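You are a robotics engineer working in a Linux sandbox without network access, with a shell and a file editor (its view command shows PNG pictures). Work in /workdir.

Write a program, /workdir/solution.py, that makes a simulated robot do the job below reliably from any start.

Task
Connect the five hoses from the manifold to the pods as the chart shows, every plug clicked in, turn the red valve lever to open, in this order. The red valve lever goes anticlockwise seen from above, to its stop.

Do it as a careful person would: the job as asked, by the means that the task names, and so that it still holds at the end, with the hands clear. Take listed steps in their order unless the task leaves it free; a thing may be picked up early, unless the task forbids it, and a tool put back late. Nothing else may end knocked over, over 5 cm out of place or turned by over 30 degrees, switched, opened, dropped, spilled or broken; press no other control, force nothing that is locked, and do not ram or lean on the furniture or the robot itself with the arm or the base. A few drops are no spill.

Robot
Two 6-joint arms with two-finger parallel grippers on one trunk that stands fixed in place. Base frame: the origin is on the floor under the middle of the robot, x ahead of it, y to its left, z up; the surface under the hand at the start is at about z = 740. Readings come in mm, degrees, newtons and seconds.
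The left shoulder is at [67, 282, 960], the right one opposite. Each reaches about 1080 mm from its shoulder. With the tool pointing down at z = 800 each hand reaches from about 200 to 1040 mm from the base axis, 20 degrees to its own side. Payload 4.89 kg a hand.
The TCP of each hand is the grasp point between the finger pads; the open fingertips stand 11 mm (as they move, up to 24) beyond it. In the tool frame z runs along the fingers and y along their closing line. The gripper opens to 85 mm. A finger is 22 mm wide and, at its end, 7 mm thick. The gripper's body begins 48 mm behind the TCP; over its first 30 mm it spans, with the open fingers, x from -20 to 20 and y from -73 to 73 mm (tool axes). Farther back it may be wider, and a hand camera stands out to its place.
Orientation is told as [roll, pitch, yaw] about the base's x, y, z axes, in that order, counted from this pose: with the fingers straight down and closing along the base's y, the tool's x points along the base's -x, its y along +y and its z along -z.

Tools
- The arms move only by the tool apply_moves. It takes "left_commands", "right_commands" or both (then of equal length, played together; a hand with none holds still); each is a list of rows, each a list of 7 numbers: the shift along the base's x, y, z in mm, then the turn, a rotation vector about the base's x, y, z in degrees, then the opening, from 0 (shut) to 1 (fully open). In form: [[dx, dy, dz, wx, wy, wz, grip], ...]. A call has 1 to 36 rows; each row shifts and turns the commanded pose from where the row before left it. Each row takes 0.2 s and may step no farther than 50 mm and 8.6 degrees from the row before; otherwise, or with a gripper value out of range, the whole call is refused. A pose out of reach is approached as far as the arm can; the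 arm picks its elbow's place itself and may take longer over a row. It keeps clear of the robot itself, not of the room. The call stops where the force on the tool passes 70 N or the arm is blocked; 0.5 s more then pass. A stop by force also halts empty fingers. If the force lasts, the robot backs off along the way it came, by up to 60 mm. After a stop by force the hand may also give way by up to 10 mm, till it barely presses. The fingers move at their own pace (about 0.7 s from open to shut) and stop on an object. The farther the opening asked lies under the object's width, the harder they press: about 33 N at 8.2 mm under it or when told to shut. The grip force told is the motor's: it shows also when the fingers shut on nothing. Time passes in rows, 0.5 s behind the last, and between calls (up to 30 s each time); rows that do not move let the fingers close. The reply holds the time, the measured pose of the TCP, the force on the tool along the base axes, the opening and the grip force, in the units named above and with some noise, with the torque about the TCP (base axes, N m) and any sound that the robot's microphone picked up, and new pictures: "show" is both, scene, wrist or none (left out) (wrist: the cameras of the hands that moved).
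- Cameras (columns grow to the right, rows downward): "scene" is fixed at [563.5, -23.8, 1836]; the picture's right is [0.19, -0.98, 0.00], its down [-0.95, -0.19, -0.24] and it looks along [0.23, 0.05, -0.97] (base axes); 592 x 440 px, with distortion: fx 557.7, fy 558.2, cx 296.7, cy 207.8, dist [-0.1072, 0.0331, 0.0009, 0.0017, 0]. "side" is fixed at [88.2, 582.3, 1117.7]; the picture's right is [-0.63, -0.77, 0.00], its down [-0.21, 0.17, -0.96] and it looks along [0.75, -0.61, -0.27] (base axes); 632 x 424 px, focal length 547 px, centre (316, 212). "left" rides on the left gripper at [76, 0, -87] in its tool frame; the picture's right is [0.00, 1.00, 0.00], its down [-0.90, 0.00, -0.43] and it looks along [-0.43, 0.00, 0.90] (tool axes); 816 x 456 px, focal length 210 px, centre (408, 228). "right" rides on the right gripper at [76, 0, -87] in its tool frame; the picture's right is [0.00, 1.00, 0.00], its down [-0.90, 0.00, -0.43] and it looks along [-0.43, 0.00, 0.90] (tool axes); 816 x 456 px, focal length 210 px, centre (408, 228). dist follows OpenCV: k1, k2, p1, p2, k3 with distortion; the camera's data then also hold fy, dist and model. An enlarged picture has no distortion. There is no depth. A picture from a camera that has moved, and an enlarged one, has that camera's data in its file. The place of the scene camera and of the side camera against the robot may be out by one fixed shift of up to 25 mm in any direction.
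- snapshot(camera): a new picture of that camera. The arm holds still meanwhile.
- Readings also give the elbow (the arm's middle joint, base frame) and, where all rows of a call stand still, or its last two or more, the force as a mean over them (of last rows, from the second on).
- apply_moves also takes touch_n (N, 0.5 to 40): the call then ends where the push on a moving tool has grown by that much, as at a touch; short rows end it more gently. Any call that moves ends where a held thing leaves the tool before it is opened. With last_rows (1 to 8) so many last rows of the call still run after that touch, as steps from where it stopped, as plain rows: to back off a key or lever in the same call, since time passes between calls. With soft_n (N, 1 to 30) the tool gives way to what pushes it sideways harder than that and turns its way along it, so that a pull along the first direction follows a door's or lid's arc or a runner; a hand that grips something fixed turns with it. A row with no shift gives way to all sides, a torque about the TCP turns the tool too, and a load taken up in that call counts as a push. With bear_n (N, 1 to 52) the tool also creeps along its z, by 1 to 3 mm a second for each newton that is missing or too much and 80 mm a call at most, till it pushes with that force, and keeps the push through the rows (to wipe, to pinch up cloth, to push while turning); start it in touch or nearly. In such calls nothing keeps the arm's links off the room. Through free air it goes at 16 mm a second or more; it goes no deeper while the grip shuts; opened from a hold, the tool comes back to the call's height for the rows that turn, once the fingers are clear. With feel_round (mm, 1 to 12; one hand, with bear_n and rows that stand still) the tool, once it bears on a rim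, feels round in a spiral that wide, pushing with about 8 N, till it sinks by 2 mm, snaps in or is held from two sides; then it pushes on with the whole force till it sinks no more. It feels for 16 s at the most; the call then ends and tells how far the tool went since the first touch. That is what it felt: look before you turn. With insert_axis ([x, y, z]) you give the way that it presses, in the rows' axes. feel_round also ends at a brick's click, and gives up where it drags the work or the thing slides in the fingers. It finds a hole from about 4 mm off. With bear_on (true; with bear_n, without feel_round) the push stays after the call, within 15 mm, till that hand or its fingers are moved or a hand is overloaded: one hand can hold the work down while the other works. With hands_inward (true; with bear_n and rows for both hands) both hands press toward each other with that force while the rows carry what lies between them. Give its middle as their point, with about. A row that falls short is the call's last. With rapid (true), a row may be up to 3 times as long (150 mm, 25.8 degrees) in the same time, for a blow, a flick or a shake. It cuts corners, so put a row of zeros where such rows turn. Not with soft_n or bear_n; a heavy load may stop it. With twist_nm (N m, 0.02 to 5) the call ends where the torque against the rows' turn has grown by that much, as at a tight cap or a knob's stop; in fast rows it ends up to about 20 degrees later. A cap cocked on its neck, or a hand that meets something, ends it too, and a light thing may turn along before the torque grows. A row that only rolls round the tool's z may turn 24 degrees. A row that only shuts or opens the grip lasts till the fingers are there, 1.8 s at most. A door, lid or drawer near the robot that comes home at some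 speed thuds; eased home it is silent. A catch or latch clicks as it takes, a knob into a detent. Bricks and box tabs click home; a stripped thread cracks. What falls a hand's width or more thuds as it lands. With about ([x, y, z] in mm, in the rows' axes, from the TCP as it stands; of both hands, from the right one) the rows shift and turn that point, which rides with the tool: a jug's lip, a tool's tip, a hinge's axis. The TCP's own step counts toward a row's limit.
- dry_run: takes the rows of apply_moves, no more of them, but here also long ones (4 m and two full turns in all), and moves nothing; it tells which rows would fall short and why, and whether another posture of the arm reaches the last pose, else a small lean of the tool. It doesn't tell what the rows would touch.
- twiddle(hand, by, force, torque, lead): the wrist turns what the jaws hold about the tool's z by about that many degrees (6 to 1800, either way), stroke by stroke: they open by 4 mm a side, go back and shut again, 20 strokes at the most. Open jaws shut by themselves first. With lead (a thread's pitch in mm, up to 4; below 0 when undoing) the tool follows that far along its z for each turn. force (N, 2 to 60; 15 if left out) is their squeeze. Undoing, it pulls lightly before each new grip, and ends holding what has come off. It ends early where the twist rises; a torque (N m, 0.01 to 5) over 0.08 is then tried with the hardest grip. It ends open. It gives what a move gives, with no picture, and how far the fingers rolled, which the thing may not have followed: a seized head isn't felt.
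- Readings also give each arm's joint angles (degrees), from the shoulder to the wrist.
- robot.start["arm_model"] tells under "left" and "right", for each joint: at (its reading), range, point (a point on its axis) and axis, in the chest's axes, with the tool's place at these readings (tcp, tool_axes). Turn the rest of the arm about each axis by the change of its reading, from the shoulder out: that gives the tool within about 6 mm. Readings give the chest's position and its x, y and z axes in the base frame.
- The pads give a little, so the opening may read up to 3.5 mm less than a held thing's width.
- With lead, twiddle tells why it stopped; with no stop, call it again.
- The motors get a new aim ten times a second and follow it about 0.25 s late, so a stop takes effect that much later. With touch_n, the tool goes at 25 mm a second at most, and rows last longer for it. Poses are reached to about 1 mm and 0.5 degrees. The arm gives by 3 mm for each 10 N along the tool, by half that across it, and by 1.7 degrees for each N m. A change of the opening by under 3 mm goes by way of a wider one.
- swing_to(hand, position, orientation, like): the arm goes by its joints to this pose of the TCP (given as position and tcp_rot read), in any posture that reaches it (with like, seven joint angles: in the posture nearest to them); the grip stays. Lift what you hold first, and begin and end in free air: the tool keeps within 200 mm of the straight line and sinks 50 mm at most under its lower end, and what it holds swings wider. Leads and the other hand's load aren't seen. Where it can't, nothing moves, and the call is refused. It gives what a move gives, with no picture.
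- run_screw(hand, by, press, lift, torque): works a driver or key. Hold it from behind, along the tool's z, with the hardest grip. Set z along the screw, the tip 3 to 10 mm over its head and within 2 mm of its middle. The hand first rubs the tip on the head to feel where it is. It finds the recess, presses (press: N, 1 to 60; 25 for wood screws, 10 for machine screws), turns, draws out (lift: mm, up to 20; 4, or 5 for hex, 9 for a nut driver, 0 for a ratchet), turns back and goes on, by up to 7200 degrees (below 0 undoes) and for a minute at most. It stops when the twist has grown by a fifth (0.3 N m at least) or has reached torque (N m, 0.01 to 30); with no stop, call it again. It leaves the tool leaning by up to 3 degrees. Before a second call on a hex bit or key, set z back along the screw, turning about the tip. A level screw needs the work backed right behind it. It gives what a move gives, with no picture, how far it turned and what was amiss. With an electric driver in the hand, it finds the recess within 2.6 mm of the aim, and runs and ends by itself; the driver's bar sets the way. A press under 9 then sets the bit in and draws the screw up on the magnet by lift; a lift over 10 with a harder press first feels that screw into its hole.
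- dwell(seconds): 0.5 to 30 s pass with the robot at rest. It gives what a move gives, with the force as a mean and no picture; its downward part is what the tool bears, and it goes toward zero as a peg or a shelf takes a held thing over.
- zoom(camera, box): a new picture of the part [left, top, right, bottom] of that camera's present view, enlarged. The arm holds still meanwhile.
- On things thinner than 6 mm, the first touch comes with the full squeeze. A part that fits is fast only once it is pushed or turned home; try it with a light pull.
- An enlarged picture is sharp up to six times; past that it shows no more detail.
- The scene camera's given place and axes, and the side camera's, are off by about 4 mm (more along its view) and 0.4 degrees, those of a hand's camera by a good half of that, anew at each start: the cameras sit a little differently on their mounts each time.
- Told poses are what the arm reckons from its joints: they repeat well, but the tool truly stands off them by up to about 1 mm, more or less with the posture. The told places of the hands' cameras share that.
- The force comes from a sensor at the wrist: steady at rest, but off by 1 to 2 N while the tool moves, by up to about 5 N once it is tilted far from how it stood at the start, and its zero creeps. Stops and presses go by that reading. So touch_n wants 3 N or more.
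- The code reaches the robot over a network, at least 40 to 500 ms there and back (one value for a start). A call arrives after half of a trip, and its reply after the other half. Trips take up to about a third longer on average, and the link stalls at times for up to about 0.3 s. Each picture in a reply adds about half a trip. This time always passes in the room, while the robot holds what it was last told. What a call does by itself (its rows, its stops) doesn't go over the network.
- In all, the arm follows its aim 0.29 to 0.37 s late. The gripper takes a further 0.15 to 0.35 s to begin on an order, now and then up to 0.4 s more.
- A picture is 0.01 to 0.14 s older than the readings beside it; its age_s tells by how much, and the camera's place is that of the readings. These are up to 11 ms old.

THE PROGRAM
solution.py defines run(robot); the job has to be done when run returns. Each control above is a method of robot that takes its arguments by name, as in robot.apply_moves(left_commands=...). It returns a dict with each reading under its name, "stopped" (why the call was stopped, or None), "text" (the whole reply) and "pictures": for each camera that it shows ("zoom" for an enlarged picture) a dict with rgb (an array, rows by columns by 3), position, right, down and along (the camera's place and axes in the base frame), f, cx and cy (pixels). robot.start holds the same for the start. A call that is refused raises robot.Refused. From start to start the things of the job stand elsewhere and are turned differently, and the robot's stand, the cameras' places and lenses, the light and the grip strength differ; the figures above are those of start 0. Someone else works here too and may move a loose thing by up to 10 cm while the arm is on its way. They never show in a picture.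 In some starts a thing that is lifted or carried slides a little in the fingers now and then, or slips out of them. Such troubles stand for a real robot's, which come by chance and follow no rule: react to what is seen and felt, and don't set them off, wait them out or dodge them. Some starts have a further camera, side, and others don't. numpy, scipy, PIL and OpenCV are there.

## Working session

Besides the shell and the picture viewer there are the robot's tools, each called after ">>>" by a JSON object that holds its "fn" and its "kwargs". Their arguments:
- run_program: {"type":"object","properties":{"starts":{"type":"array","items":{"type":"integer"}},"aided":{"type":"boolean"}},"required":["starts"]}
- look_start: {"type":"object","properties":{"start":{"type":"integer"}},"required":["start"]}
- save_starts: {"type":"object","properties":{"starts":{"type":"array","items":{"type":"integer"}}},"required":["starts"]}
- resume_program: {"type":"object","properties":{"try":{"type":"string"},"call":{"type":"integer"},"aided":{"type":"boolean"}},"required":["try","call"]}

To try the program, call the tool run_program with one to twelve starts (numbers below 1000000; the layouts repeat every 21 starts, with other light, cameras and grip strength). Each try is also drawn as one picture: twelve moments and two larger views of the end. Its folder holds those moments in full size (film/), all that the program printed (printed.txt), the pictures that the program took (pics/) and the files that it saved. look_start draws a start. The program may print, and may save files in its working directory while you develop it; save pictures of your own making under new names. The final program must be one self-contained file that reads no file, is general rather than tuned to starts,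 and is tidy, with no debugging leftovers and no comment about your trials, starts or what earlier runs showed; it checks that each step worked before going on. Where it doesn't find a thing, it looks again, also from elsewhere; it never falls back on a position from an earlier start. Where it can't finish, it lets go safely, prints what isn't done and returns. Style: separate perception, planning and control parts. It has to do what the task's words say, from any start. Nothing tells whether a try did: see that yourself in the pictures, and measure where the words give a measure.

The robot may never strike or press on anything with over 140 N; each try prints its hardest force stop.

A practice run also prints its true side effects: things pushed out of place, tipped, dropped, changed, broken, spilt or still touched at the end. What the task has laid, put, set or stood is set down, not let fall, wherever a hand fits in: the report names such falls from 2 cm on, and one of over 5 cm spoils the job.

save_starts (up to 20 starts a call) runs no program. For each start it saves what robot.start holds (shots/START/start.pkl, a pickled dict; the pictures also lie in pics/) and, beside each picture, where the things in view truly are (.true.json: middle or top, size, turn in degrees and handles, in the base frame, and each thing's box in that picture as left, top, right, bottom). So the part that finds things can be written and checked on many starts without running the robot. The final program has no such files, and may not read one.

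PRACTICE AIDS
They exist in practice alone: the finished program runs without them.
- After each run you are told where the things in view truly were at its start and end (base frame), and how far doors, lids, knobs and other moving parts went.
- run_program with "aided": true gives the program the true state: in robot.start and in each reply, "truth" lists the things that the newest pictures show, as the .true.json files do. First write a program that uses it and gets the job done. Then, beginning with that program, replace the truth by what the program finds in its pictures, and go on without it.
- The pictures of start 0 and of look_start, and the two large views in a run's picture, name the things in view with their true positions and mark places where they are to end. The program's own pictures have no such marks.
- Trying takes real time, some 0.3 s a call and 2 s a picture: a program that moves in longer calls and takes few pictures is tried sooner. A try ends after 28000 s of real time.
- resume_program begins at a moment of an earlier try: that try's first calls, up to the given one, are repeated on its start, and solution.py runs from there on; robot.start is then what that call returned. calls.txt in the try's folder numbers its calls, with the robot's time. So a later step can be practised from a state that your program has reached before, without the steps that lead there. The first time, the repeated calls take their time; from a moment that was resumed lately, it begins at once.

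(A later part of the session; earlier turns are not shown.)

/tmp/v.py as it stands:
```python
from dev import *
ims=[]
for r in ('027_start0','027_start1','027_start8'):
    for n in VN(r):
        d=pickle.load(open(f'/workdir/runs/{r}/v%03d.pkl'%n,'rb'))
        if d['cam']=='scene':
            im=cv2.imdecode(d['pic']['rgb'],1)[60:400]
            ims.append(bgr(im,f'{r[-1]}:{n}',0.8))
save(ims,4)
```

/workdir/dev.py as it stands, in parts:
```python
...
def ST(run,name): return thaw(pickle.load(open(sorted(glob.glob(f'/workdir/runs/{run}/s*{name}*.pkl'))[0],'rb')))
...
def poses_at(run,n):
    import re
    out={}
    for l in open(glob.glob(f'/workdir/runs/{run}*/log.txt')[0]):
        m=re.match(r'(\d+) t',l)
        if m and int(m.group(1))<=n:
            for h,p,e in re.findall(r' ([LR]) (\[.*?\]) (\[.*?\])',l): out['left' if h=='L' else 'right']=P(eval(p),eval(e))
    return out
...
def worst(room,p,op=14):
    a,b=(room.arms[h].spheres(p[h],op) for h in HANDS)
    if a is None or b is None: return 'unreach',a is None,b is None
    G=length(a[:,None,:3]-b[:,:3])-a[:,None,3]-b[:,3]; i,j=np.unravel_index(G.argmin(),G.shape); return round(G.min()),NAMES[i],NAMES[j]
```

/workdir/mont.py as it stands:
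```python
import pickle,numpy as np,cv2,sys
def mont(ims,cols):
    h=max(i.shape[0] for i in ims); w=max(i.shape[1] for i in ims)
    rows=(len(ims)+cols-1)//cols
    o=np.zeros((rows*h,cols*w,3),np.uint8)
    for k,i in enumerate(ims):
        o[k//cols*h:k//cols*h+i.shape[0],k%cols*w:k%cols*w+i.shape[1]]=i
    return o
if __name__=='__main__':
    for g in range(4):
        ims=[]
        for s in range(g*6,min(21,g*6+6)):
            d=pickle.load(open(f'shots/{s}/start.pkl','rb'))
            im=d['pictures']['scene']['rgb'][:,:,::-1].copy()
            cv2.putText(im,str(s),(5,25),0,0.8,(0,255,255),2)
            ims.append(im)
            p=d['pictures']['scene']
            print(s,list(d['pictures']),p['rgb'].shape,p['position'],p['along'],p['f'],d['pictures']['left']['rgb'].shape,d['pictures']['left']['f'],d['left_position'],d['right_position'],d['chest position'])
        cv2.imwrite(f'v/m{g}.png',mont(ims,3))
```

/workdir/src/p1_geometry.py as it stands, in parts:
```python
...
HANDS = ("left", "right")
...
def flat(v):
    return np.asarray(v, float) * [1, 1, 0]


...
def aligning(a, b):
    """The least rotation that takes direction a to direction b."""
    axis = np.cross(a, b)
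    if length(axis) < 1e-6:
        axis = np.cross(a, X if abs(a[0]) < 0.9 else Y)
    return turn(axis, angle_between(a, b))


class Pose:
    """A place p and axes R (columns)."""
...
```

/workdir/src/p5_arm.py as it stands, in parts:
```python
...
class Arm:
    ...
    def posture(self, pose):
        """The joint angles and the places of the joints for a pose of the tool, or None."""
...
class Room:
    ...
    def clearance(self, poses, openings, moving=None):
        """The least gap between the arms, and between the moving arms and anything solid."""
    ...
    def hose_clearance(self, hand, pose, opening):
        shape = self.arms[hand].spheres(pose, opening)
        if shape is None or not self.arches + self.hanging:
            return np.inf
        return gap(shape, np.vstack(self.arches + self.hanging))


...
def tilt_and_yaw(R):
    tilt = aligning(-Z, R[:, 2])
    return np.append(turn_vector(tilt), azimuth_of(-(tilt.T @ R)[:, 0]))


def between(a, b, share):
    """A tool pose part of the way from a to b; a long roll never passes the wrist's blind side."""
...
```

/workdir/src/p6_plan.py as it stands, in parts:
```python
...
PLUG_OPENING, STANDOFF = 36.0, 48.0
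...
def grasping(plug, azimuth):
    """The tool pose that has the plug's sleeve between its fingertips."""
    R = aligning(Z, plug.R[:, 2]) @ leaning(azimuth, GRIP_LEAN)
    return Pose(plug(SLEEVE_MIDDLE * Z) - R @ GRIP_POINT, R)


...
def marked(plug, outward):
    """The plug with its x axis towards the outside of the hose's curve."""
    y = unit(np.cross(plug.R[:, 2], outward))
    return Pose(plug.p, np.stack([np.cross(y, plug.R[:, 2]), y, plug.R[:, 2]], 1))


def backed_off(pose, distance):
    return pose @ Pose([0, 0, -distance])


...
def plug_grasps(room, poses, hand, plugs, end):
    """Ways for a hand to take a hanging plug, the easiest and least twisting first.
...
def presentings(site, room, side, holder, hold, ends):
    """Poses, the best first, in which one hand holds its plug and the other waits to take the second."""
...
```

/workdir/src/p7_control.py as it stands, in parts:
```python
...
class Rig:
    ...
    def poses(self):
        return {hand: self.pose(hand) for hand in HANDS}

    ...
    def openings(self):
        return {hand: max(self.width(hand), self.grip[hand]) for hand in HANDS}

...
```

View /workdir/v/s.png

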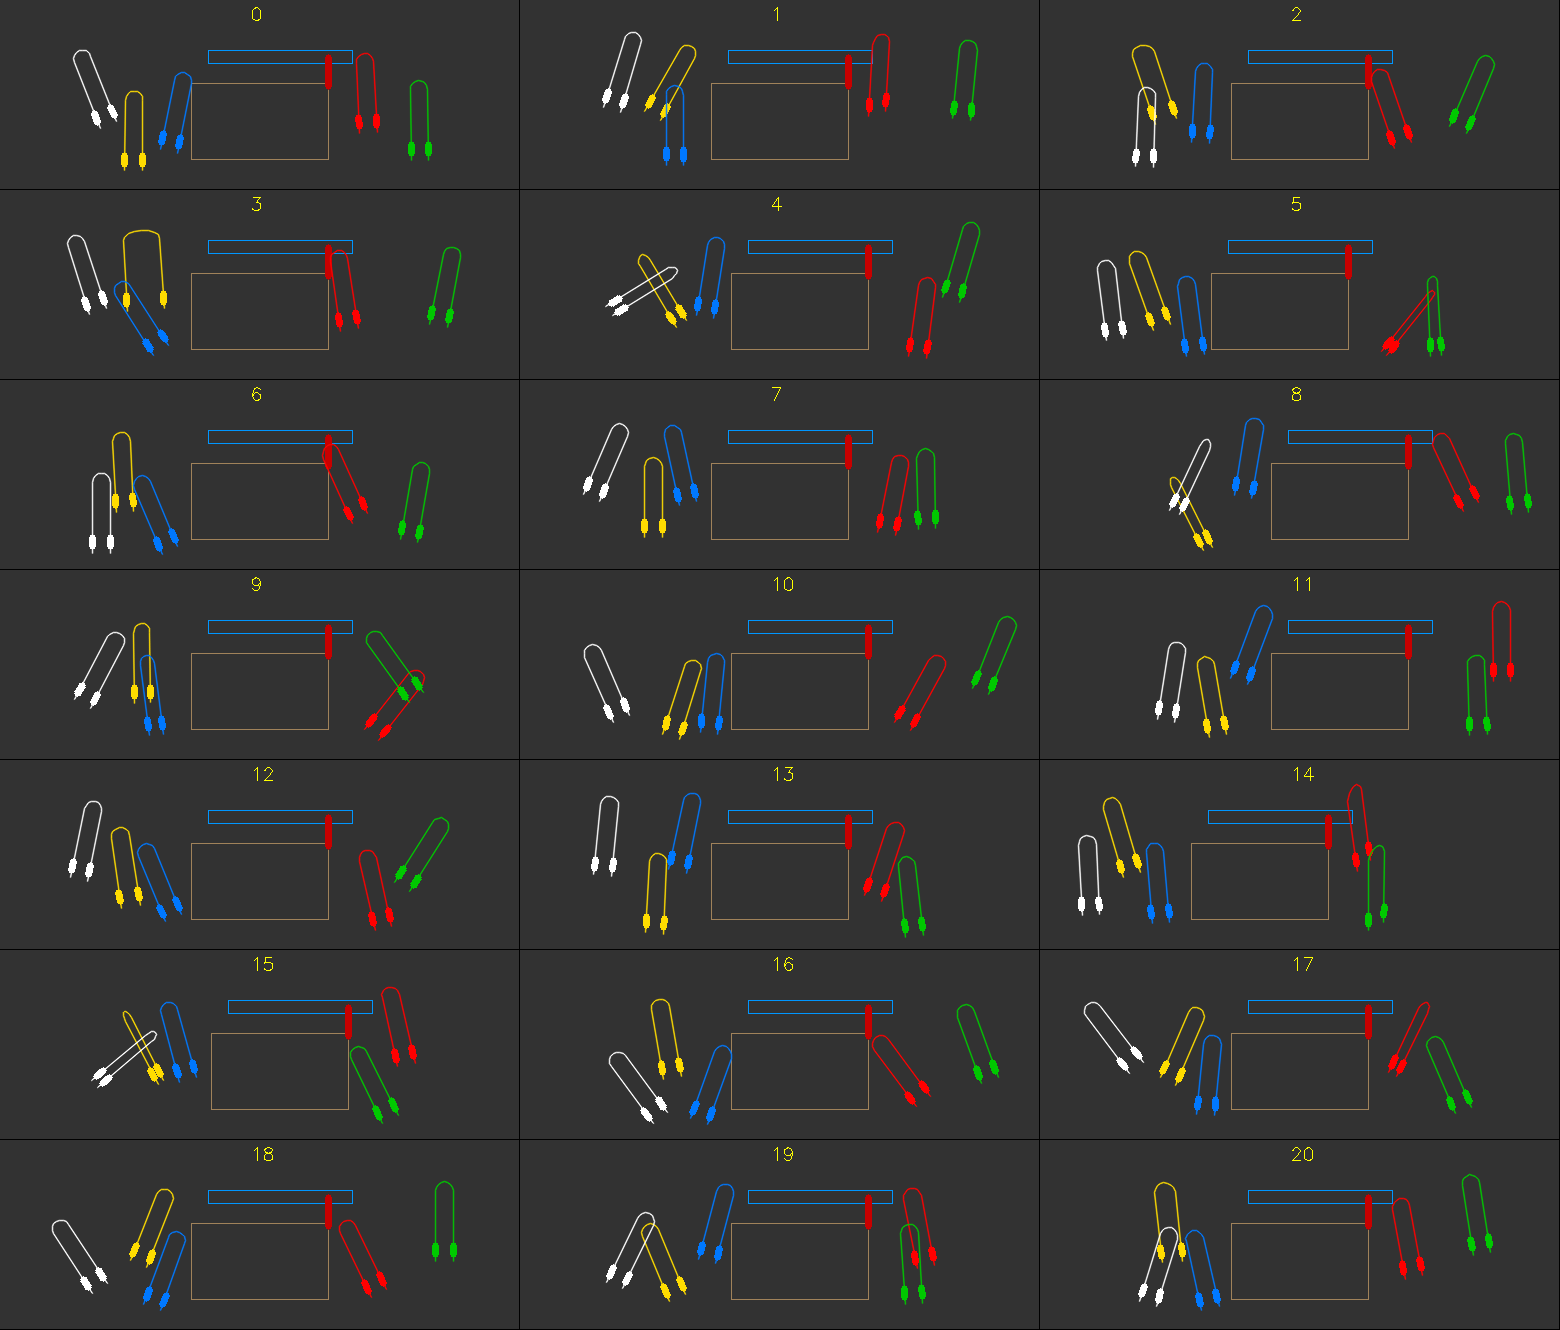

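```bash
cd /workdir && python3 - < /tmp/v.py; tail -5 runs/027_start14/log.txt | cut -c1-250; sed -n '305,336p' runs/027_start8/log.txt | cut -c1-200
```

```text
  # TROUBLE what=none of the poses can be reached
  == trouble_green
  # step twists={left:11.84} doubtful=[] giver=None
  # TROUBLE what=none of the poses can be reached
  == trouble_green
  # measure_plug support=0.31 pose=[754.8 261.5 779.2]^[0.11 0.75 0.65] guess=[753.1 257.6 785.8]^[0.15 0.83 0.53]
  # search_plugs found=[[0.11, [749.4 263.1 795.1]^[0.07 0.84 0.54]]]
  # measure_plug support=0.21 pose=[756.6 266.2 789.3]^[-0.1   0.62  0.78] guess=[748.9 259.2 795.1]^[0.15 0.83 0.53]
135 t271.6 apply {'left_commands': 10} L [842.5, 291.4, 803.3] [2.1, 41.5, 50.0] F[-1.2, -0.2, -0.6] w36.0/0.0 
136 zoom {'camera': 'left', 'box': [316, 170, 493, 269]}
  # search_plugs found=[[0.86, [770.  248.7 749. ]^[0.53 0.81 0.26]]]
  # measure_plug support=0.62 pose=[766.3 246.8 746. ]^[0.55 0.83 0.11] guess=[790.8 235.7 746.5]^[0.65 0.73 0.21]
137 t273.6 apply {'left_commands': 4} L [825.4, 305.4, 798.7] [-3.4, 44.7, 49.7] F[-0.6, -1.0, -0.6] w36.0/0.1 
138 zoom {'camera': 'left', 'box': [315, 170, 492, 269]}
  # search_plugs found=[[1.00, [766.7 249.1 747. ]^[0.55 0.82 0.17]]]
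  # measure_plug support=0.65 pose=[766.1 246.9 746.2]^[0.54 0.84 0.1 ] guess=[778.5 241.2 746.3]^[0.6  0.78 0.16]
139 zoom {'camera': 'left', 'box': [322, 169, 499, 268]}
  # search_plugs found=[[1.00, [766.8 248.4 747.5]^[0.55 0.83 0.13]]]
  # measure_plug support=0.68 pose=[766.1 246.9 746.3]^[0.54 0.84 0.1 ] guess=[774.4 243.1 746.2]^[0.58 0.8  0.14]
140 t275.9 apply {'left_commands': 3} L [816.7, 312.2, 795.4] [-7.0, 46.6, 49.2] F[-0.9, -1.2, -0.7] w36.0/0.0 
141 zoom {'camera': 'left', 'box': [316, 169, 493, 268]}
  # search_plugs found=[[1.00, [766.1 249.  746.5]^[0.55 0.83 0.13]]]
  # measure_plug support=0.69 pose=[766.1 247.3 746.4]^[0.53 0.84 0.09] guess=[772.3 244.  746.3]^[0.57 0.81 0.13]
142 zoom {'camera': 'left', 'box': [318, 169, 495, 268]}
  # search_plugs found=[[1.00, [766.5 248.7 746.6]^[0.54 0.83 0.13]]]
  # measure_plug support=0.67 pose=[766.1 247.2 746.4]^[0.53 0.84 0.09] guess=[771.1 244.7 746.3]^[0.56 0.82 0.12]
143 t278.5 apply {'left_commands': 5} L [797.0, 289.3, 769.4] [-7.7, 46.4, 49.3] F[1.1, 9.4, 14.9] w37.3/3.7 
  # TROUBLE what=a move fell short (None)
  == trouble_yellow
144 t280.2 apply {'right_commands': 2} R [721.6, 204.0, 1037.7] [0.4, -35.9, 59.9] F[-0.5, 0.6, 0.1] w36.0/0.0 
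145 t282.1 apply {'right_commands': 6} R [701.0, 168.3, 1094.6] [0.4, -35.9, 59.9] F[-0.3, 0.7, -0.2] w36.0/0.0 
  # step twists={} doubtful=[] giver=None
146 t287.7 apply {'right_commands': 24} R [520.1, -429.1, 1100.4] [0.0, -0.4, 0.1] F[-0.3, 0.5, -0.6] w36.0/0.1 
147 t291.6 apply {'left_commands': 16} L [829.3, 233.0, 1059.3] [-0.3, 0.3, -0.2] F[0.1, 0.3, -0.1] w36.0/0.0 
  # TROUBLE what=a move fell short (None)
  == trouble_yellow
  # step twists={} doubtful=[] giver=None
```

View /workdir/v/s.png

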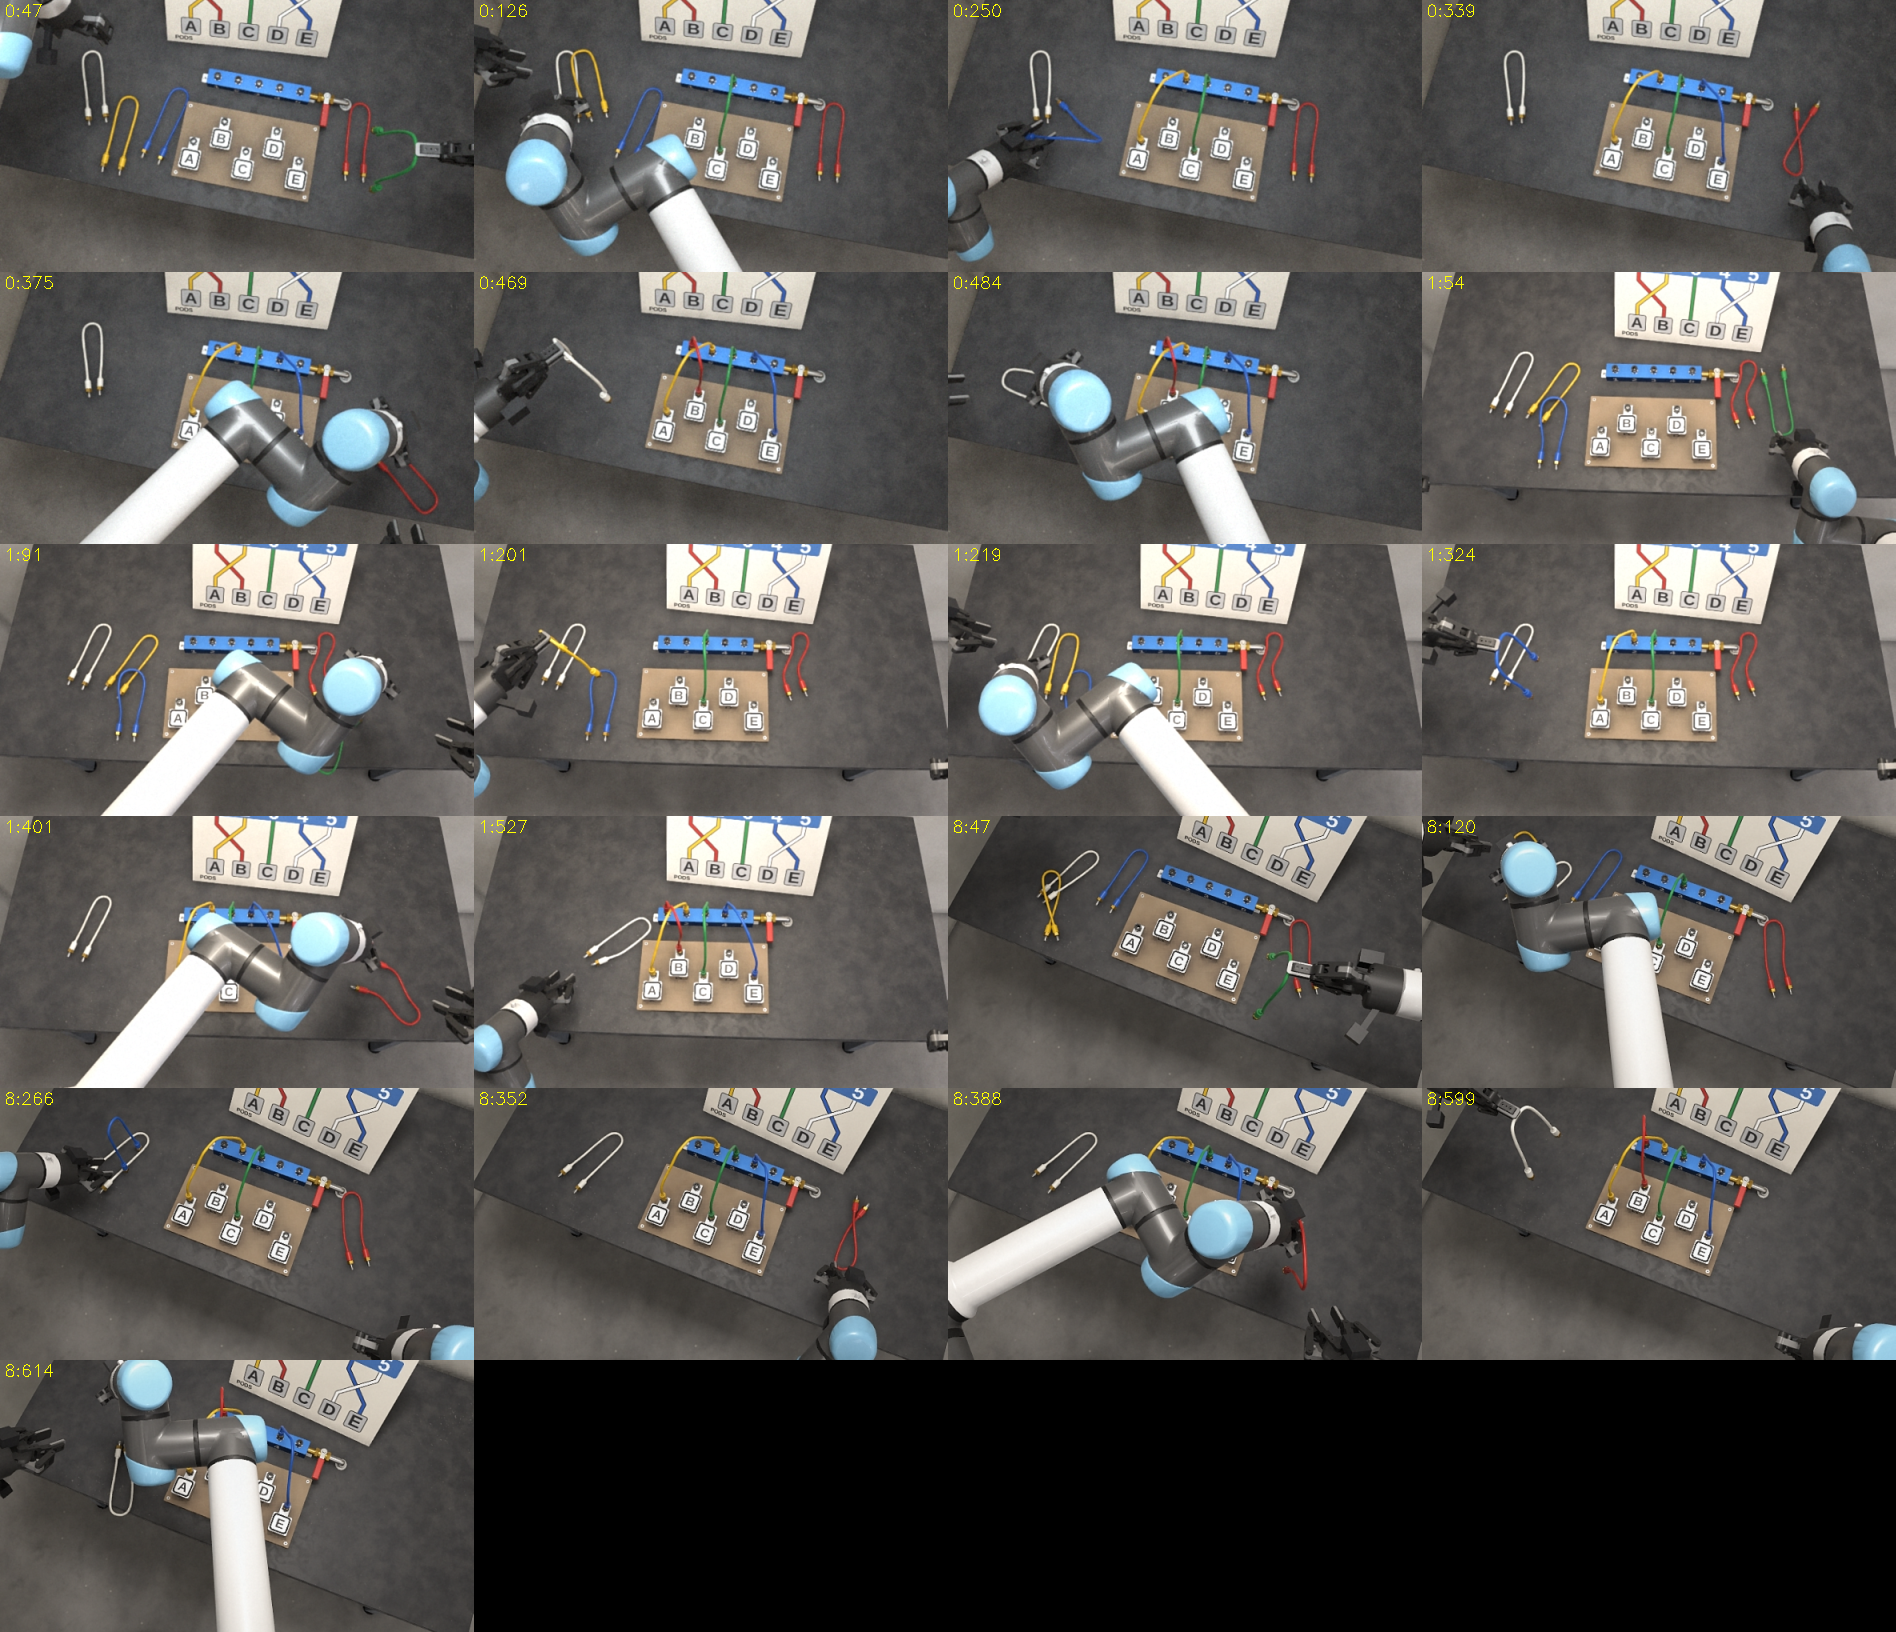

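```bash
cd /workdir && grep -v 'search_plugs\|measure_plug' runs/027_start14/log.txt | sed -n '/== known/,$p' | sed -e "s/ apply {'[a-z]*_commands': \([0-9]*\)/ {\1/" -e "s/zoom {'camera': '\([a-z]\).*/zoom \1/" -e 's/, /,/g' | cut -c1-190 | tail -n +18 | head -130
```

```text
36 t93.3 {4} R [811.2,-209.2,781.8] [0.1,0.0,-77.6] F[-0.3,0.2,-0.4] w24.0/0.1 
37 t95.5 {7,'touch_n': 4} R [811.4,-208.9,763.9] [0.0,0.0,-77.6] F[0.1,0.1,1.0] w24.0/0.3 stopped in row 7 (right hand): the force on the tool changed by as much as was asked; the commanded 
38 t96.5 {1} R [811.0,-209.0,765.3] [0.1,0.1,-77.6] F[0.5,-0.3,0.0] w24.0/0.1 
39 t98.4 {2} R [810.9,-209.0,765.4] [0.1,0.0,-77.5] F[0.1,-0.9,0.1] w5.1/35.9 
  # share_out cost=0.40 ends={left:[[898.82  99.72 787.17],90],right:[[728.92 100.76 785.44],-180]}
40 t100.9 {7} R [786.4,-203.4,846.7] [21.7,-10.0,-79.3] F[0.1,-0.2,0.2] w5.1/35.4 
41 t103.1 {7} R [734.5,-191.1,904.7] [45.4,-18.3,-85.3] F[-0.9,0.5,-1.2] w5.1/36.1 
42 t105.3 {7} R [664.9,-176.8,934.8] [70.2,-23.7,-94.2] F[-0.4,0.7,-0.8] w5.1/36.0 
43 t107.5 {7} R [664.6,-175.9,1040.7] [70.6,-24.2,-94.4] F[-1.1,-0.1,-1.3] w5.1/35.7 
  # offerings costs=[0.76,2.51,1.28,2.63,0.91,2.12,1.51,1.64]
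44 t115.2 {28} R [730.2,-200.1,1120.1] [76.8,-24.2,10.3] F[-0.5,0.4,-1.9] w5.1/36.0 
  == picked_green
  # step twists={} doubtful=[] giver=right
45 t117.0 {2} R [730.2,-200.1,1120.0] [76.8,-24.2,10.3] F[0.1,0.2,-1.9] w30.1/0.3 
46 t118.8 {2} R [730.1,-200.2,1119.9] [76.7,-24.2,10.3] F[-0.8,-0.5,-1.3] w4.8/36.0 
  # DROP k=offer at=[ 730.1 -200.2 1119.9]^[-0.08  0.97 -0.21]
47 snapshot {'camera': 'scene'}
48 t124.1 {21} L [686.5,-62.6,1079.4] [0.2,-63.9,-70.3] F[2.3,2.3,-2.5] w36.5/0.1 
49 zoom l
50 zoom l
51 zoom l
  # spot_plugs near=[ 728.23 -176.71  935.1 ] plugs=[[ 694.1 -162.2  922.9]^[-0.37 -0.17  0.91],[ 805.4 -171.6  956.9]^[-0.66 -0.09  0.75]]
52 t129.2 {14} L [752.2,-142.2,1030.1] [41.2,-16.2,-118.7] F[2.1,1.6,-1.7] w36.5/0.1 
  # close_in azimuth=80.00 twist=3.96
53 zoom l
54 t131.4 {5} L [744.5,-126.1,1037.3] [33.0,-8.5,-113.5] F[1.8,0.5,-1.8] w36.5/0.0 
55 zoom l
56 zoom l
57 zoom l
58 zoom l
59 zoom l
60 t135.8 {5} L [769.3,-148.4,996.2] [35.8,-11.5,-115.1] F[1.6,1.0,-1.0] w36.5/0.1 
61 t137.7 {2} L [769.2,-148.3,996.3] [35.8,-11.5,-115.1] F[1.7,1.3,-1.6] w14.4/36.0 
62 zoom l
  # measure_held support=0.62 hold=[22.1  0.5 43.9]^[-0.61 -0.02 -0.79]
63 t139.9 {2} R [730.1,-200.0,1120.0] [76.7,-24.2,10.3] F[-0.3,-0.1,-0.1] w35.8/0.1 
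64 t141.9 {6} R [736.0,-268.6,1135.0] [76.7,-24.2,10.4] F[0.2,0.0,-0.7] w35.8/0.1 
  # step twists={left:4.19} doubtful=[] giver=None
65 t146.6 {16,'right_commands': 16} L [790.4,-192.6,1038.9] [-1.1,-37.7,-59.4] F[1.5,1.4,-2.4] w14.4/35.7 | R [635.5,-308.7,1016.4] [-0.2,-48.6,34.5] F[-1.1,0.4,-0.4] w35.8/0.1 
66 t148.2 {2} L [790.4,-192.6,1039.0] [-1.1,-37.7,-59.4] F[1.1,1.3,-2.0] w30.1/0.1 heard: thud,thud
67 t149.8 {2} L [790.4,-192.6,1039.0] [-1.1,-37.7,-59.4] F[1.8,1.0,-1.9] w0.0/27.9 
  # DROP k=present at=[ 790.4 -192.6 1039. ]^[ 0.29 -0.54 -0.79]
68 snapshot {'camera': 'scene'}
69 t152.1 {6} R [628.7,-312.2,1045.9] [0.0,-63.5,34.0] F[-0.3,0.1,-0.6] w35.8/0.1 
70 zoom r
71 t154.6 {7} R [666.8,-348.2,1046.7] [0.0,-64.3,59.2] F[-1.1,1.0,-0.7] w35.8/0.0 
72 zoom r
73 t158.4 {13} R [610.1,-264.5,1045.5] [0.0,-64.2,9.2] F[-0.7,0.2,-0.7] w35.8/0.0 
74 zoom r
75 t163.1 {18} R [716.9,-364.6,1046.6] [-0.3,-63.9,84.4] F[-0.3,0.1,-0.4] w35.8/0.0 
76 zoom r
77 t165.6 {6} R [646.2,-435.0,1046.3] [-0.3,-63.9,84.3] F[-0.5,0.5,-0.4] w35.8/0.1 
78 t171.2 {24} R [612.7,-211.8,1046.4] [0.4,-63.9,-15.9] F[-0.9,0.1,0.0] w35.8/0.1 
79 zoom r
  # TROUBLE what=no hanging plug can be seen
  == trouble_green
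80 t173.4 {2} L [790.4,-192.6,1039.0] [-1.1,-37.7,-59.4] F[1.8,1.0,-2.0] w35.8/0.1 
81 t175.4 {6} L [769.8,-155.2,1094.1] [-1.1,-37.8,-59.4] F[1.6,0.6,-2.0] w35.8/0.1 
  # step twists={} doubtful=[] giver=None
82 t181.3 {25} L [519.6,430.0,1100.6] [-0.1,0.1,0.1] F[0.6,0.4,-0.2] w35.8/0.1 
83 t185.2 {15} R [834.8,-240.4,1061.7] [-0.2,0.1,0.0] F[-0.3,1.1,0.0] w35.8/0.0 
84 zoom r
85 t188.1 {6} R [900.3,-265.7,994.7] [-0.3,0.1,0.0] F[-0.3,0.4,0.8] w35.8/0.2 
86 zoom r
87 t191.0 {7} R [809.5,-176.7,1004.8] [0.1,-20.2,-0.1] F[0.2,0.8,-0.3] w35.8/0.1 
88 zoom r
89 t194.3 {9} R [810.1,-356.2,1005.8] [0.1,-20.2,-0.1] F[-0.1,0.9,0.4] w35.8/0.0 
90 zoom r
  # find_hose points=245 sure=245 plugs=2 z=[743. 743. 747. 747.]
  # pick pose=[ 888.6 -323.6  764. ]^[ 0.  0. -1.] bend=[ 888.62 -322.86  743.  ] ends=[ 798.05 -204.32  747.  ] opening=24.00
91 t197.8 {10} R [888.1,-323.1,808.4] [0.0,0.1,31.1] F[-0.4,1.1,0.3] w24.0/0.1 
92 zoom r
93 t199.9 {4} R [888.5,-323.7,782.0] [0.0,0.0,31.1] F[-0.2,0.8,1.0] w24.0/0.1 
94 t202.2 {7,'touch_n': 4} R [888.5,-323.8,763.9] [0.0,0.0,31.1] F[0.5,0.1,1.2] w24.0/0.2 stopped in row 7 (right hand): the force on the tool changed by as much as was asked; the commanded 
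95 t203.2 {1} R [888.7,-323.8,765.2] [0.0,0.0,31.1] F[0.1,1.1,0.1] w24.0/0.2 
96 t204.8 {2} R [888.6,-323.8,765.2] [0.0,0.0,31.1] F[0.3,0.4,0.5] w5.8/36.0 
  # share_out cost=0.40 ends={left:[[898.82  99.72 787.17],90],right:[[728.92 100.76 785.44],-180]}
97 t207.3 {7} R [874.9,-306.0,845.6] [-23.8,-2.6,31.9] F[0.1,0.5,0.7] w5.8/35.8 
98 t209.5 {7} R [843.3,-264.4,902.3] [-48.0,-4.5,32.8] F[0.1,-0.1,-0.2] w5.8/36.0 
99 t211.7 {7} R [801.8,-210.3,933.4] [-71.6,-5.9,35.4] F[0.3,-0.4,-0.8] w5.8/35.9 
100 t213.9 {7} R [802.1,-210.4,1045.5] [-71.9,-6.3,35.9] F[0.0,-1.8,-0.7] w5.8/36.0 
  # offerings costs=[0.77,1.40,1.36,1.70,0.93,1.72,1.58,1.64]
101 t225.3 {22} R [729.7,-200.7,1119.5] [-78.2,-5.9,123.4] F[-0.6,0.7,-1.1] w5.1/35.0 
  == picked_green
  # step twists={} doubtful=[] giver=right
102 t230.4 {21} L [706.6,-72.2,1078.9] [-0.2,-64.1,-69.8] F[2.7,2.4,-2.7] w35.8/0.0 
103 zoom l
104 zoom l
105 zoom l
  # spot_plugs near=[ 749.04 -187.35  934.62] plugs=[[ 769.  -225.5  920. ]^[ 0.27 -0.32  0.91],[ 705.1 -118.6  958.4]^[ 0.4  -0.59  0.7 ]]
  # TROUBLE what=none of the poses can be reached
  == trouble_green
  # step twists={} doubtful=[] giver=right
106 t233.7 {3} L [706.7,-73.0,1079.0] [-0.2,-64.1,-69.8] F[2.3,2.8,-2.9] w35.8/0.2 
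107 zoom l
108 zoom l
109 zoom l
  # spot_plugs near=[ 749.06 -187.38  934.52] plugs=[[ 774.7 -222.1  920.1]^[ 0.24 -0.34  0.91],[ 704.4 -118.6  958.6]^[ 0.4  -0.59  0.7 ]]
  # TROUBLE what=none of the poses can be reached
  == trouble_green
  # step twists={} doubtful=[] giver=right
110 t237.1 {3} L [706.9,-72.0,1079.1] [0.2,-63.6,-70.2] F[2.4,2.5,-2.8] w35.8/0.1 
111 zoom l
112 zoom l
113 zoom l
  # spot_plugs near=[ 749.04 -187.35  934.52] plugs=[[ 774.  -222.6  920.3]^[ 0.25 -0.34  0.91],[ 703.6 -119.4  958.7]^[ 0.41 -0.59  0.7 ]]
  # TROUBLE what=none of the poses can be reached
  == trouble_green
114 t244.3 {21} L [520.0,429.7,1099.9] [-0.2,-0.3,0.1] F[0.0,0.2,0.3] w35.8/0.0 
115 t250.4 {26} R [859.7,-229.2,1079.6] [-0.1,-36.2,0.2] F[0.2,1.0,-1.2] w5.1/35.9 
116 t252.6 {7} R [840.4,-230.8,939.9] [-0.1,-35.8,0.2] F[-0.1,0.4,0.0] w5.1/36.0 
117 t255.0 {8} R [739.7,-230.8,824.9] [0.4,-36.0,-0.4] F[-0.1,-0.1,1.9] w5.1/35.9 
118 t258.3 {12,'touch_n': 3} R [740.9,-230.6,771.4] [0.4,-36.0,-0.4] F[0.1,0.6,1.1] w5.1/35.5 stopped in row 12 (right hand): the force on the tool changed by as much as was asked; the comma
119 t260.1 {2} R [739.9,-230.5,771.3] [0.4,-36.0,-0.4] F[-0.1,0.0,-1.1] w35.8/0.0 
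120 t262.1 {6} R [698.7,-230.5,827.9] [0.4,-36.0,-0.4] F[-0.3,1.0,0.4] w35.8/0.0 
  # step twists={} doubtful=[] giver=None
121 t265.4 {12} R [835.2,-240.2,1061.9] [-0.1,0.0,-0.1] F[-0.3,0.2,-0.1] w35.8/0.0 
122 zoom r
123 t268.3 {6} R [875.1,-200.3,994.7] [-0.1,0.0,-0.1] F[0.2,0.1,0.6] w35.8/0.1 
124 zoom r
125 t271.2 {7} R [783.7,-110.7,1005.1] [0.0,-20.0,0.3] F[-0.1,0.3,-0.2] w35.8/0.1 
126 zoom r
127 t274.5 {9} R [783.8,-290.2,1005.2] [0.1,-20.0,-0.2] F[0.8,0.5,0.4] w35.8/0.1 
128 zoom r
  # find_hose points=215 sure=215 plugs=2 z=[743. 747. 751. 751.]
  # pick pose=[ 719.4 -202.3  764. ]^[ 0.  0. -1.] bend=[ 720.81 -202.47  743.  ] ends=[ 847.63 -185.79  743.  ] opening=24.00
129 t280.1 {20} R [719.7,-201.7,809.3] [0.0,-0.2,-87.1] F[-0.2,0.1,1.2] w24.0/0.1 
130 zoom r
131 t282.3 {4} R [719.3,-202.7,781.5] [0.0,-0.2,-87.1] F[0.4,0.8,-0.1] w24.0/0.1 
132 t284.5 {7,'touch_n': 4} R [719.4,-202.5,763.5] [0.0,-0.2,-87.1] F[0.1,0.3,1.4] w24.0/0.4 stopped in row 7 (right hand): the force on the tool changed by as much as was asked; the command
```

```bash
cd /workdir && cat > cl.sh <<'EOF'
#!/bin/bash
# cl.sh RUN FROMCALL NLINES [width] : compact log without vision detail
sed -n "/^$2 /,\$p" /workdir/runs/$1/log.txt | grep -v 'search_plugs\|measure_plug\|== trouble' | sed -e "s/ apply {'[a-z]*_commands': \([0-9]*\)/ {\1/" -e "s/, 'right_commands': [0-9]*//" -e "s/zoom {'camera': '\([a-z]\).*/z\1/" -e 's/, /,/g' -e 's/: the force on the tool changed by.*/ touch/' -e 's/ F\[[^]]*\]\( w[0-9.]*\)\/[0-9.]*/\1/g' | head -$3 | cut -c1-${4:-170}
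EOF
chmod +x cl.sh; ./cl.sh 027_start14 139 60; grep -c TROUBLE runs/027_start14/log.txt; ls -la --time-style=full-iso runs/027_start14/s*trouble* | awk '{print $7,$9}' | tail -8; ls -la --time-style=full-iso runs/027_start*/log.txt| awk '{print $7,$9}'
```

```text
139 t302.6 {24} R [730.1,-200.5,1120.4] [-77.9,-4.3,-176.5] w5.1 
  == picked_green
  # step twists={} doubtful=[] giver=right
140 t307.7 {21} L [686.4,-62.7,1079.7] [0.2,-63.8,-70.1] w35.8 
141 zl
142 zl
143 zl
  # spot_plugs near=[ 728.29 -177.1   935.38] plugs=[[ 742.8 -178.6  969.9]^[0.45 0.23 0.87],[ 690.  -200.5  930. ]^[0.4  0.19 0.89]]
144 t312.0 {10} L [772.7,-121.5,1039.2] [-38.0,-39.0,-56.3] w35.8 
  # close_in azimuth=100.00 twist=-11.45
145 zl
146 t314.4 {5} L [763.2,-160.4,1009.6] [-38.8,-37.2,-56.3] w35.8 
147 t316.2 {2} L [763.2,-160.4,1009.7] [-38.8,-37.2,-56.3] w14.4 
148 zl
  # measure_held support=0.74 hold=[19.8  0.3 45.5]^[-0.58  0.   -0.82]
149 t318.3 {2} R [730.1,-200.5,1120.3] [-77.9,-4.3,-176.5] w36.5 
150 t320.3 {6} R [735.1,-269.2,1135.2] [-77.9,-4.3,-176.6] w36.5 
  # step twists={left:11.84} doubtful=[] giver=None
  # TROUBLE what=none of the poses can be reached
  # step twists={left:11.84} doubtful=[] giver=None
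  # TROUBLE what=none of the poses can be reached
  # step twists={left:11.84} doubtful=[] giver=None
  # TROUBLE what=none of the poses can be reached
  # TROUBLE what=no free way to a pose
  # step twists={left:11.84} doubtful=[] giver=None
  # TROUBLE what=none of the poses can be reached
  # step twists={left:11.84} doubtful=[] giver=None
  # TROUBLE what=none of the poses can be reached
  # TROUBLE what=no free way to a pose
  # step twists={left:11.84} doubtful=[] giver=None
  # TROUBLE what=none of the poses can be reached
  # step twists={left:11.84} doubtful=[] giver=None
  # TROUBLE what=none of the poses can be reached
  # TROUBLE what=no free way to a pose
  # step twists={left:11.84} doubtful=[] giver=None
  # TROUBLE what=none of the poses can be reached
  # step twists={left:11.84} doubtful=[] giver=None
  # TROUBLE what=none of the poses can be reached
  # TROUBLE what=no free way to a pose
  # step twists={left:11.84} doubtful=[] giver=None
  # TROUBLE what=none of the poses can be reached
  # step twists={left:11.84} doubtful=[] giver=None
  # TROUBLE what=none of the poses can be reached
  # TROUBLE what=no free way to a pose
  # step twists={left:11.84} doubtful=[] giver=None
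  # TROUBLE what=none of the poses can be reached
  # step twists={left:11.84} doubtful=[] giver=None
  # TROUBLE what=none of the poses can be reached
  # TROUBLE what=no free way to a pose
  # step twists={left:11.84} doubtful=[] giver=None
  # TROUBLE what=none of the poses can be reached
  # step twists={left:11.84} doubtful=[] giver=None
  # TROUBLE what=none of the poses can be reached
  # TROUBLE what=no free way to a pose
  # step twists={left:11.84} doubtful=[] giver=None
  # TROUBLE what=none of the poses can be reached
  # step twists={left:11.84} doubtful=[] giver=None
  # TROUBLE what=none of the poses can be reached
  # TROUBLE what=no free way to a pose
  # step twists={left:11.84} doubtful=[] giver=None
40
18:08:45.625812428 runs/027_start14/s079_trouble_green.pkl
18:09:45.795252962 runs/027_start14/s105_trouble_green.pkl
18:09:52.119814593 runs/027_start14/s109_trouble_green.pkl
18:09:58.626286170 runs/027_start14/s113_trouble_green.pkl
18:53:01.529506752 runs/027_start14/s150_trouble_green.pkl
18:27:40.705686081 runs/027_start0/log.txt
18:28:22.949330039 runs/027_start1/log.txt
18:53:01.529506752 runs/027_start14/log.txt
18:31:38.037321278 runs/027_start8/log.txt
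```

```bash
cd /workdir && python3 - <<'EOF'
from dev import *
job,=ST('027_start14','150_trouble'); rig=job.rig; room=rig.room; now=rig.poses()
print(room.clearance(now,rig.openings()), worst(room,now), room.hanging)
for h in HANDS: print(h, room.arms[h].posture(now[h]) and room.arms[h].posture(now[h])[0], room.arms[h].limits.T)
for n in (133,134,135,136,137,138,139,149,150):
    p=poses_at('027_start14',n); print(n,p['right'].p,tilt_and_yaw(p['right'].R),(room.arms['right'].posture(p['right']) or [None])[0])
g=presentings(job.site,room,job.side,'left',job.holds['left'],job.ends)
for s in np.linspace(0,1,11):
    p={h:between(now[h],g[0][h],s) for h in HANDS}; print(round(s,1),worst(room,p),[(room.arms[h].posture(p[h]) or [None])[0] for h in HANDS])
job,=ST('027_start14','105_trouble'); rig=job.rig; room=rig.room; now=rig.poses()
pl=[Pose([769,-225.5,920],aligning(Z,np.array([0.27,-0.32,0.91]))),Pose([705.1,-118.6,958.4],aligning(Z,np.array([0.4,-0.59,0.7])))]
pl=[marked(p,flat(p.p-(pl[0].p+pl[1].p)/2)) for p in pl]
for c,p,a in plug_grasps(room,now,'left',pl,job.ends['left']): 
    q={**now,'left':backed_off(grasping(p,a),STANDOFF)}; print(round(c,1),p.p,a,worst(room,q),room.arms['left'].posture(q['left'])[0])
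print(worst(room,now), room.hose_clearance('left',now['left'],36))
EOF
```

```text
101.63935334293328 (113, 'f', 'f') []
left [ 18.75  58.65  34.31  92.32  38.44 -51.34] [[-170.  -95.   12.  -66.   10. -175.]
 [ 170.  112.  164.  273.  170.  175.]]
right [-18.09  35.33  59.61  34.23  25.3  121.28] [[-170.  -95.   12.  -66.   10. -175.]
 [ 170.  112.  164.  273.  170.  175.]]
133 [ 719.1 -202.5  765.3] [ -0.2   -0.01   0.   -87.1 ] [  7.19  43.12  89.01 132.11  90.2   94.29]
134 [ 719.2 -202.6  765.3] [  0.3   -0.08   0.   -87.1 ] [  7.01  43.05  89.2  132.37  89.71  94.11]
135 [ 727.5 -201.4  806.5] [ -1.22  11.95   0.   -87.06] [  7.04  45.26  74.6  107.85  89.75  94.07]
136 [ 741.3 -199.9  837. ] [ -2.87  23.58   0.   -87.04] [ 7.09 52.32 55.66 84.23 89.94 94.11]
137 [ 764.  -196.4  863.9] [ -4.63  35.78   0.   -87.04] [ 7.19 68.8  20.52 53.24 90.1  94.27]
138 [ 702.2 -197.  1040.7] [ -4.62  35.58   0.   -87.04] [ 7.71 54.26 22.89 41.27 89.82 94.69]
139 [ 730.1 -200.5 1120.4] [  77.7     6.01    0.   -179.98] [-12.6   32.76  66.89  45.78  20.76 128.72]
149 [ 730.1 -200.5 1120.3] [  77.7     6.01    0.   -179.98] [-12.6   32.77  66.9   45.79  20.76 128.72]
150 [ 735.1 -269.2 1135.2] [ 77.71   5.87   0.   179.92] [-18.09  35.33  59.61  34.23  25.3  121.28]
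0.0 (113, 'f', 'f') [array([ 18.75,  58.65,  34.31,  92.32,  38.44, -51.34]), array([-18.09,  35.33,  59.61,  34.23,  25.3 , 121.28])]
0.1 (108, 'f', 'f') [array([ 19.42,  57.47,  35.95,  97.2 ,  41.33, -47.68]), array([-18.77,  29.75,  69.15,  50.25,  25.97, 143.54])]
0.2 (105, 'f', 'f') [array([ 20.13,  56.44,  37.32, 101.56,  44.35, -44.41]), array([-19.37,  25.02,  77.55,  65.34,  27.19, 165.07])]
0.3 ('unreach', False, True) [array([ 20.89,  55.52,  38.5 , 105.51,  47.49, -41.49]), None]
0.4 (100, 'f', 'f') [array([ 21.7 ,  54.71,  39.52, 109.12,  50.74, -38.86]), array([ -20.3 ,   17.57,   91.73,   92.38,   30.96, -154.63])]
0.5 (100, 'f', 'f') [array([ 22.54,  54.  ,  40.43, 112.44,  54.08, -36.49]), array([ -20.62,   14.63,   97.87,  104.48,   33.35, -135.84])]
0.6 (104, 'f', 'f') [array([ 23.43,  53.39,  41.22, 115.54,  57.5 , -34.35]), array([ -20.85,   12.13,  103.57,  115.85,   36.  , -117.86])]
0.7 (111, 'f', 'f') [array([ 24.35,  52.88,  41.93, 118.45,  61.  , -32.41]), array([ -20.97,   10.03,  108.93,  126.65,   38.86, -100.57])]
0.8 (120, 'f', 'f') [array([ 25.31,  52.47,  42.53, 121.21,  64.57, -30.67]), array([-21.  ,   8.35, 114.02, 137.08,  41.9 , -83.88])]
0.9 (130, 'f', 'f') [array([ 26.29,  52.16,  43.05, 123.84,  68.19, -29.1 ]), array([-20.92,   7.14, 118.88, 147.3 ,  45.1 , -67.71])]
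1.0 (138, 'f', 'f') [array([ 27.29,  51.98,  43.46, 126.36,  71.87, -27.7 ]), array([-20.72,   6.47, 123.52, 157.49,  48.45, -51.99])]
(92, 'f', 'f') 88.72247628553356
```

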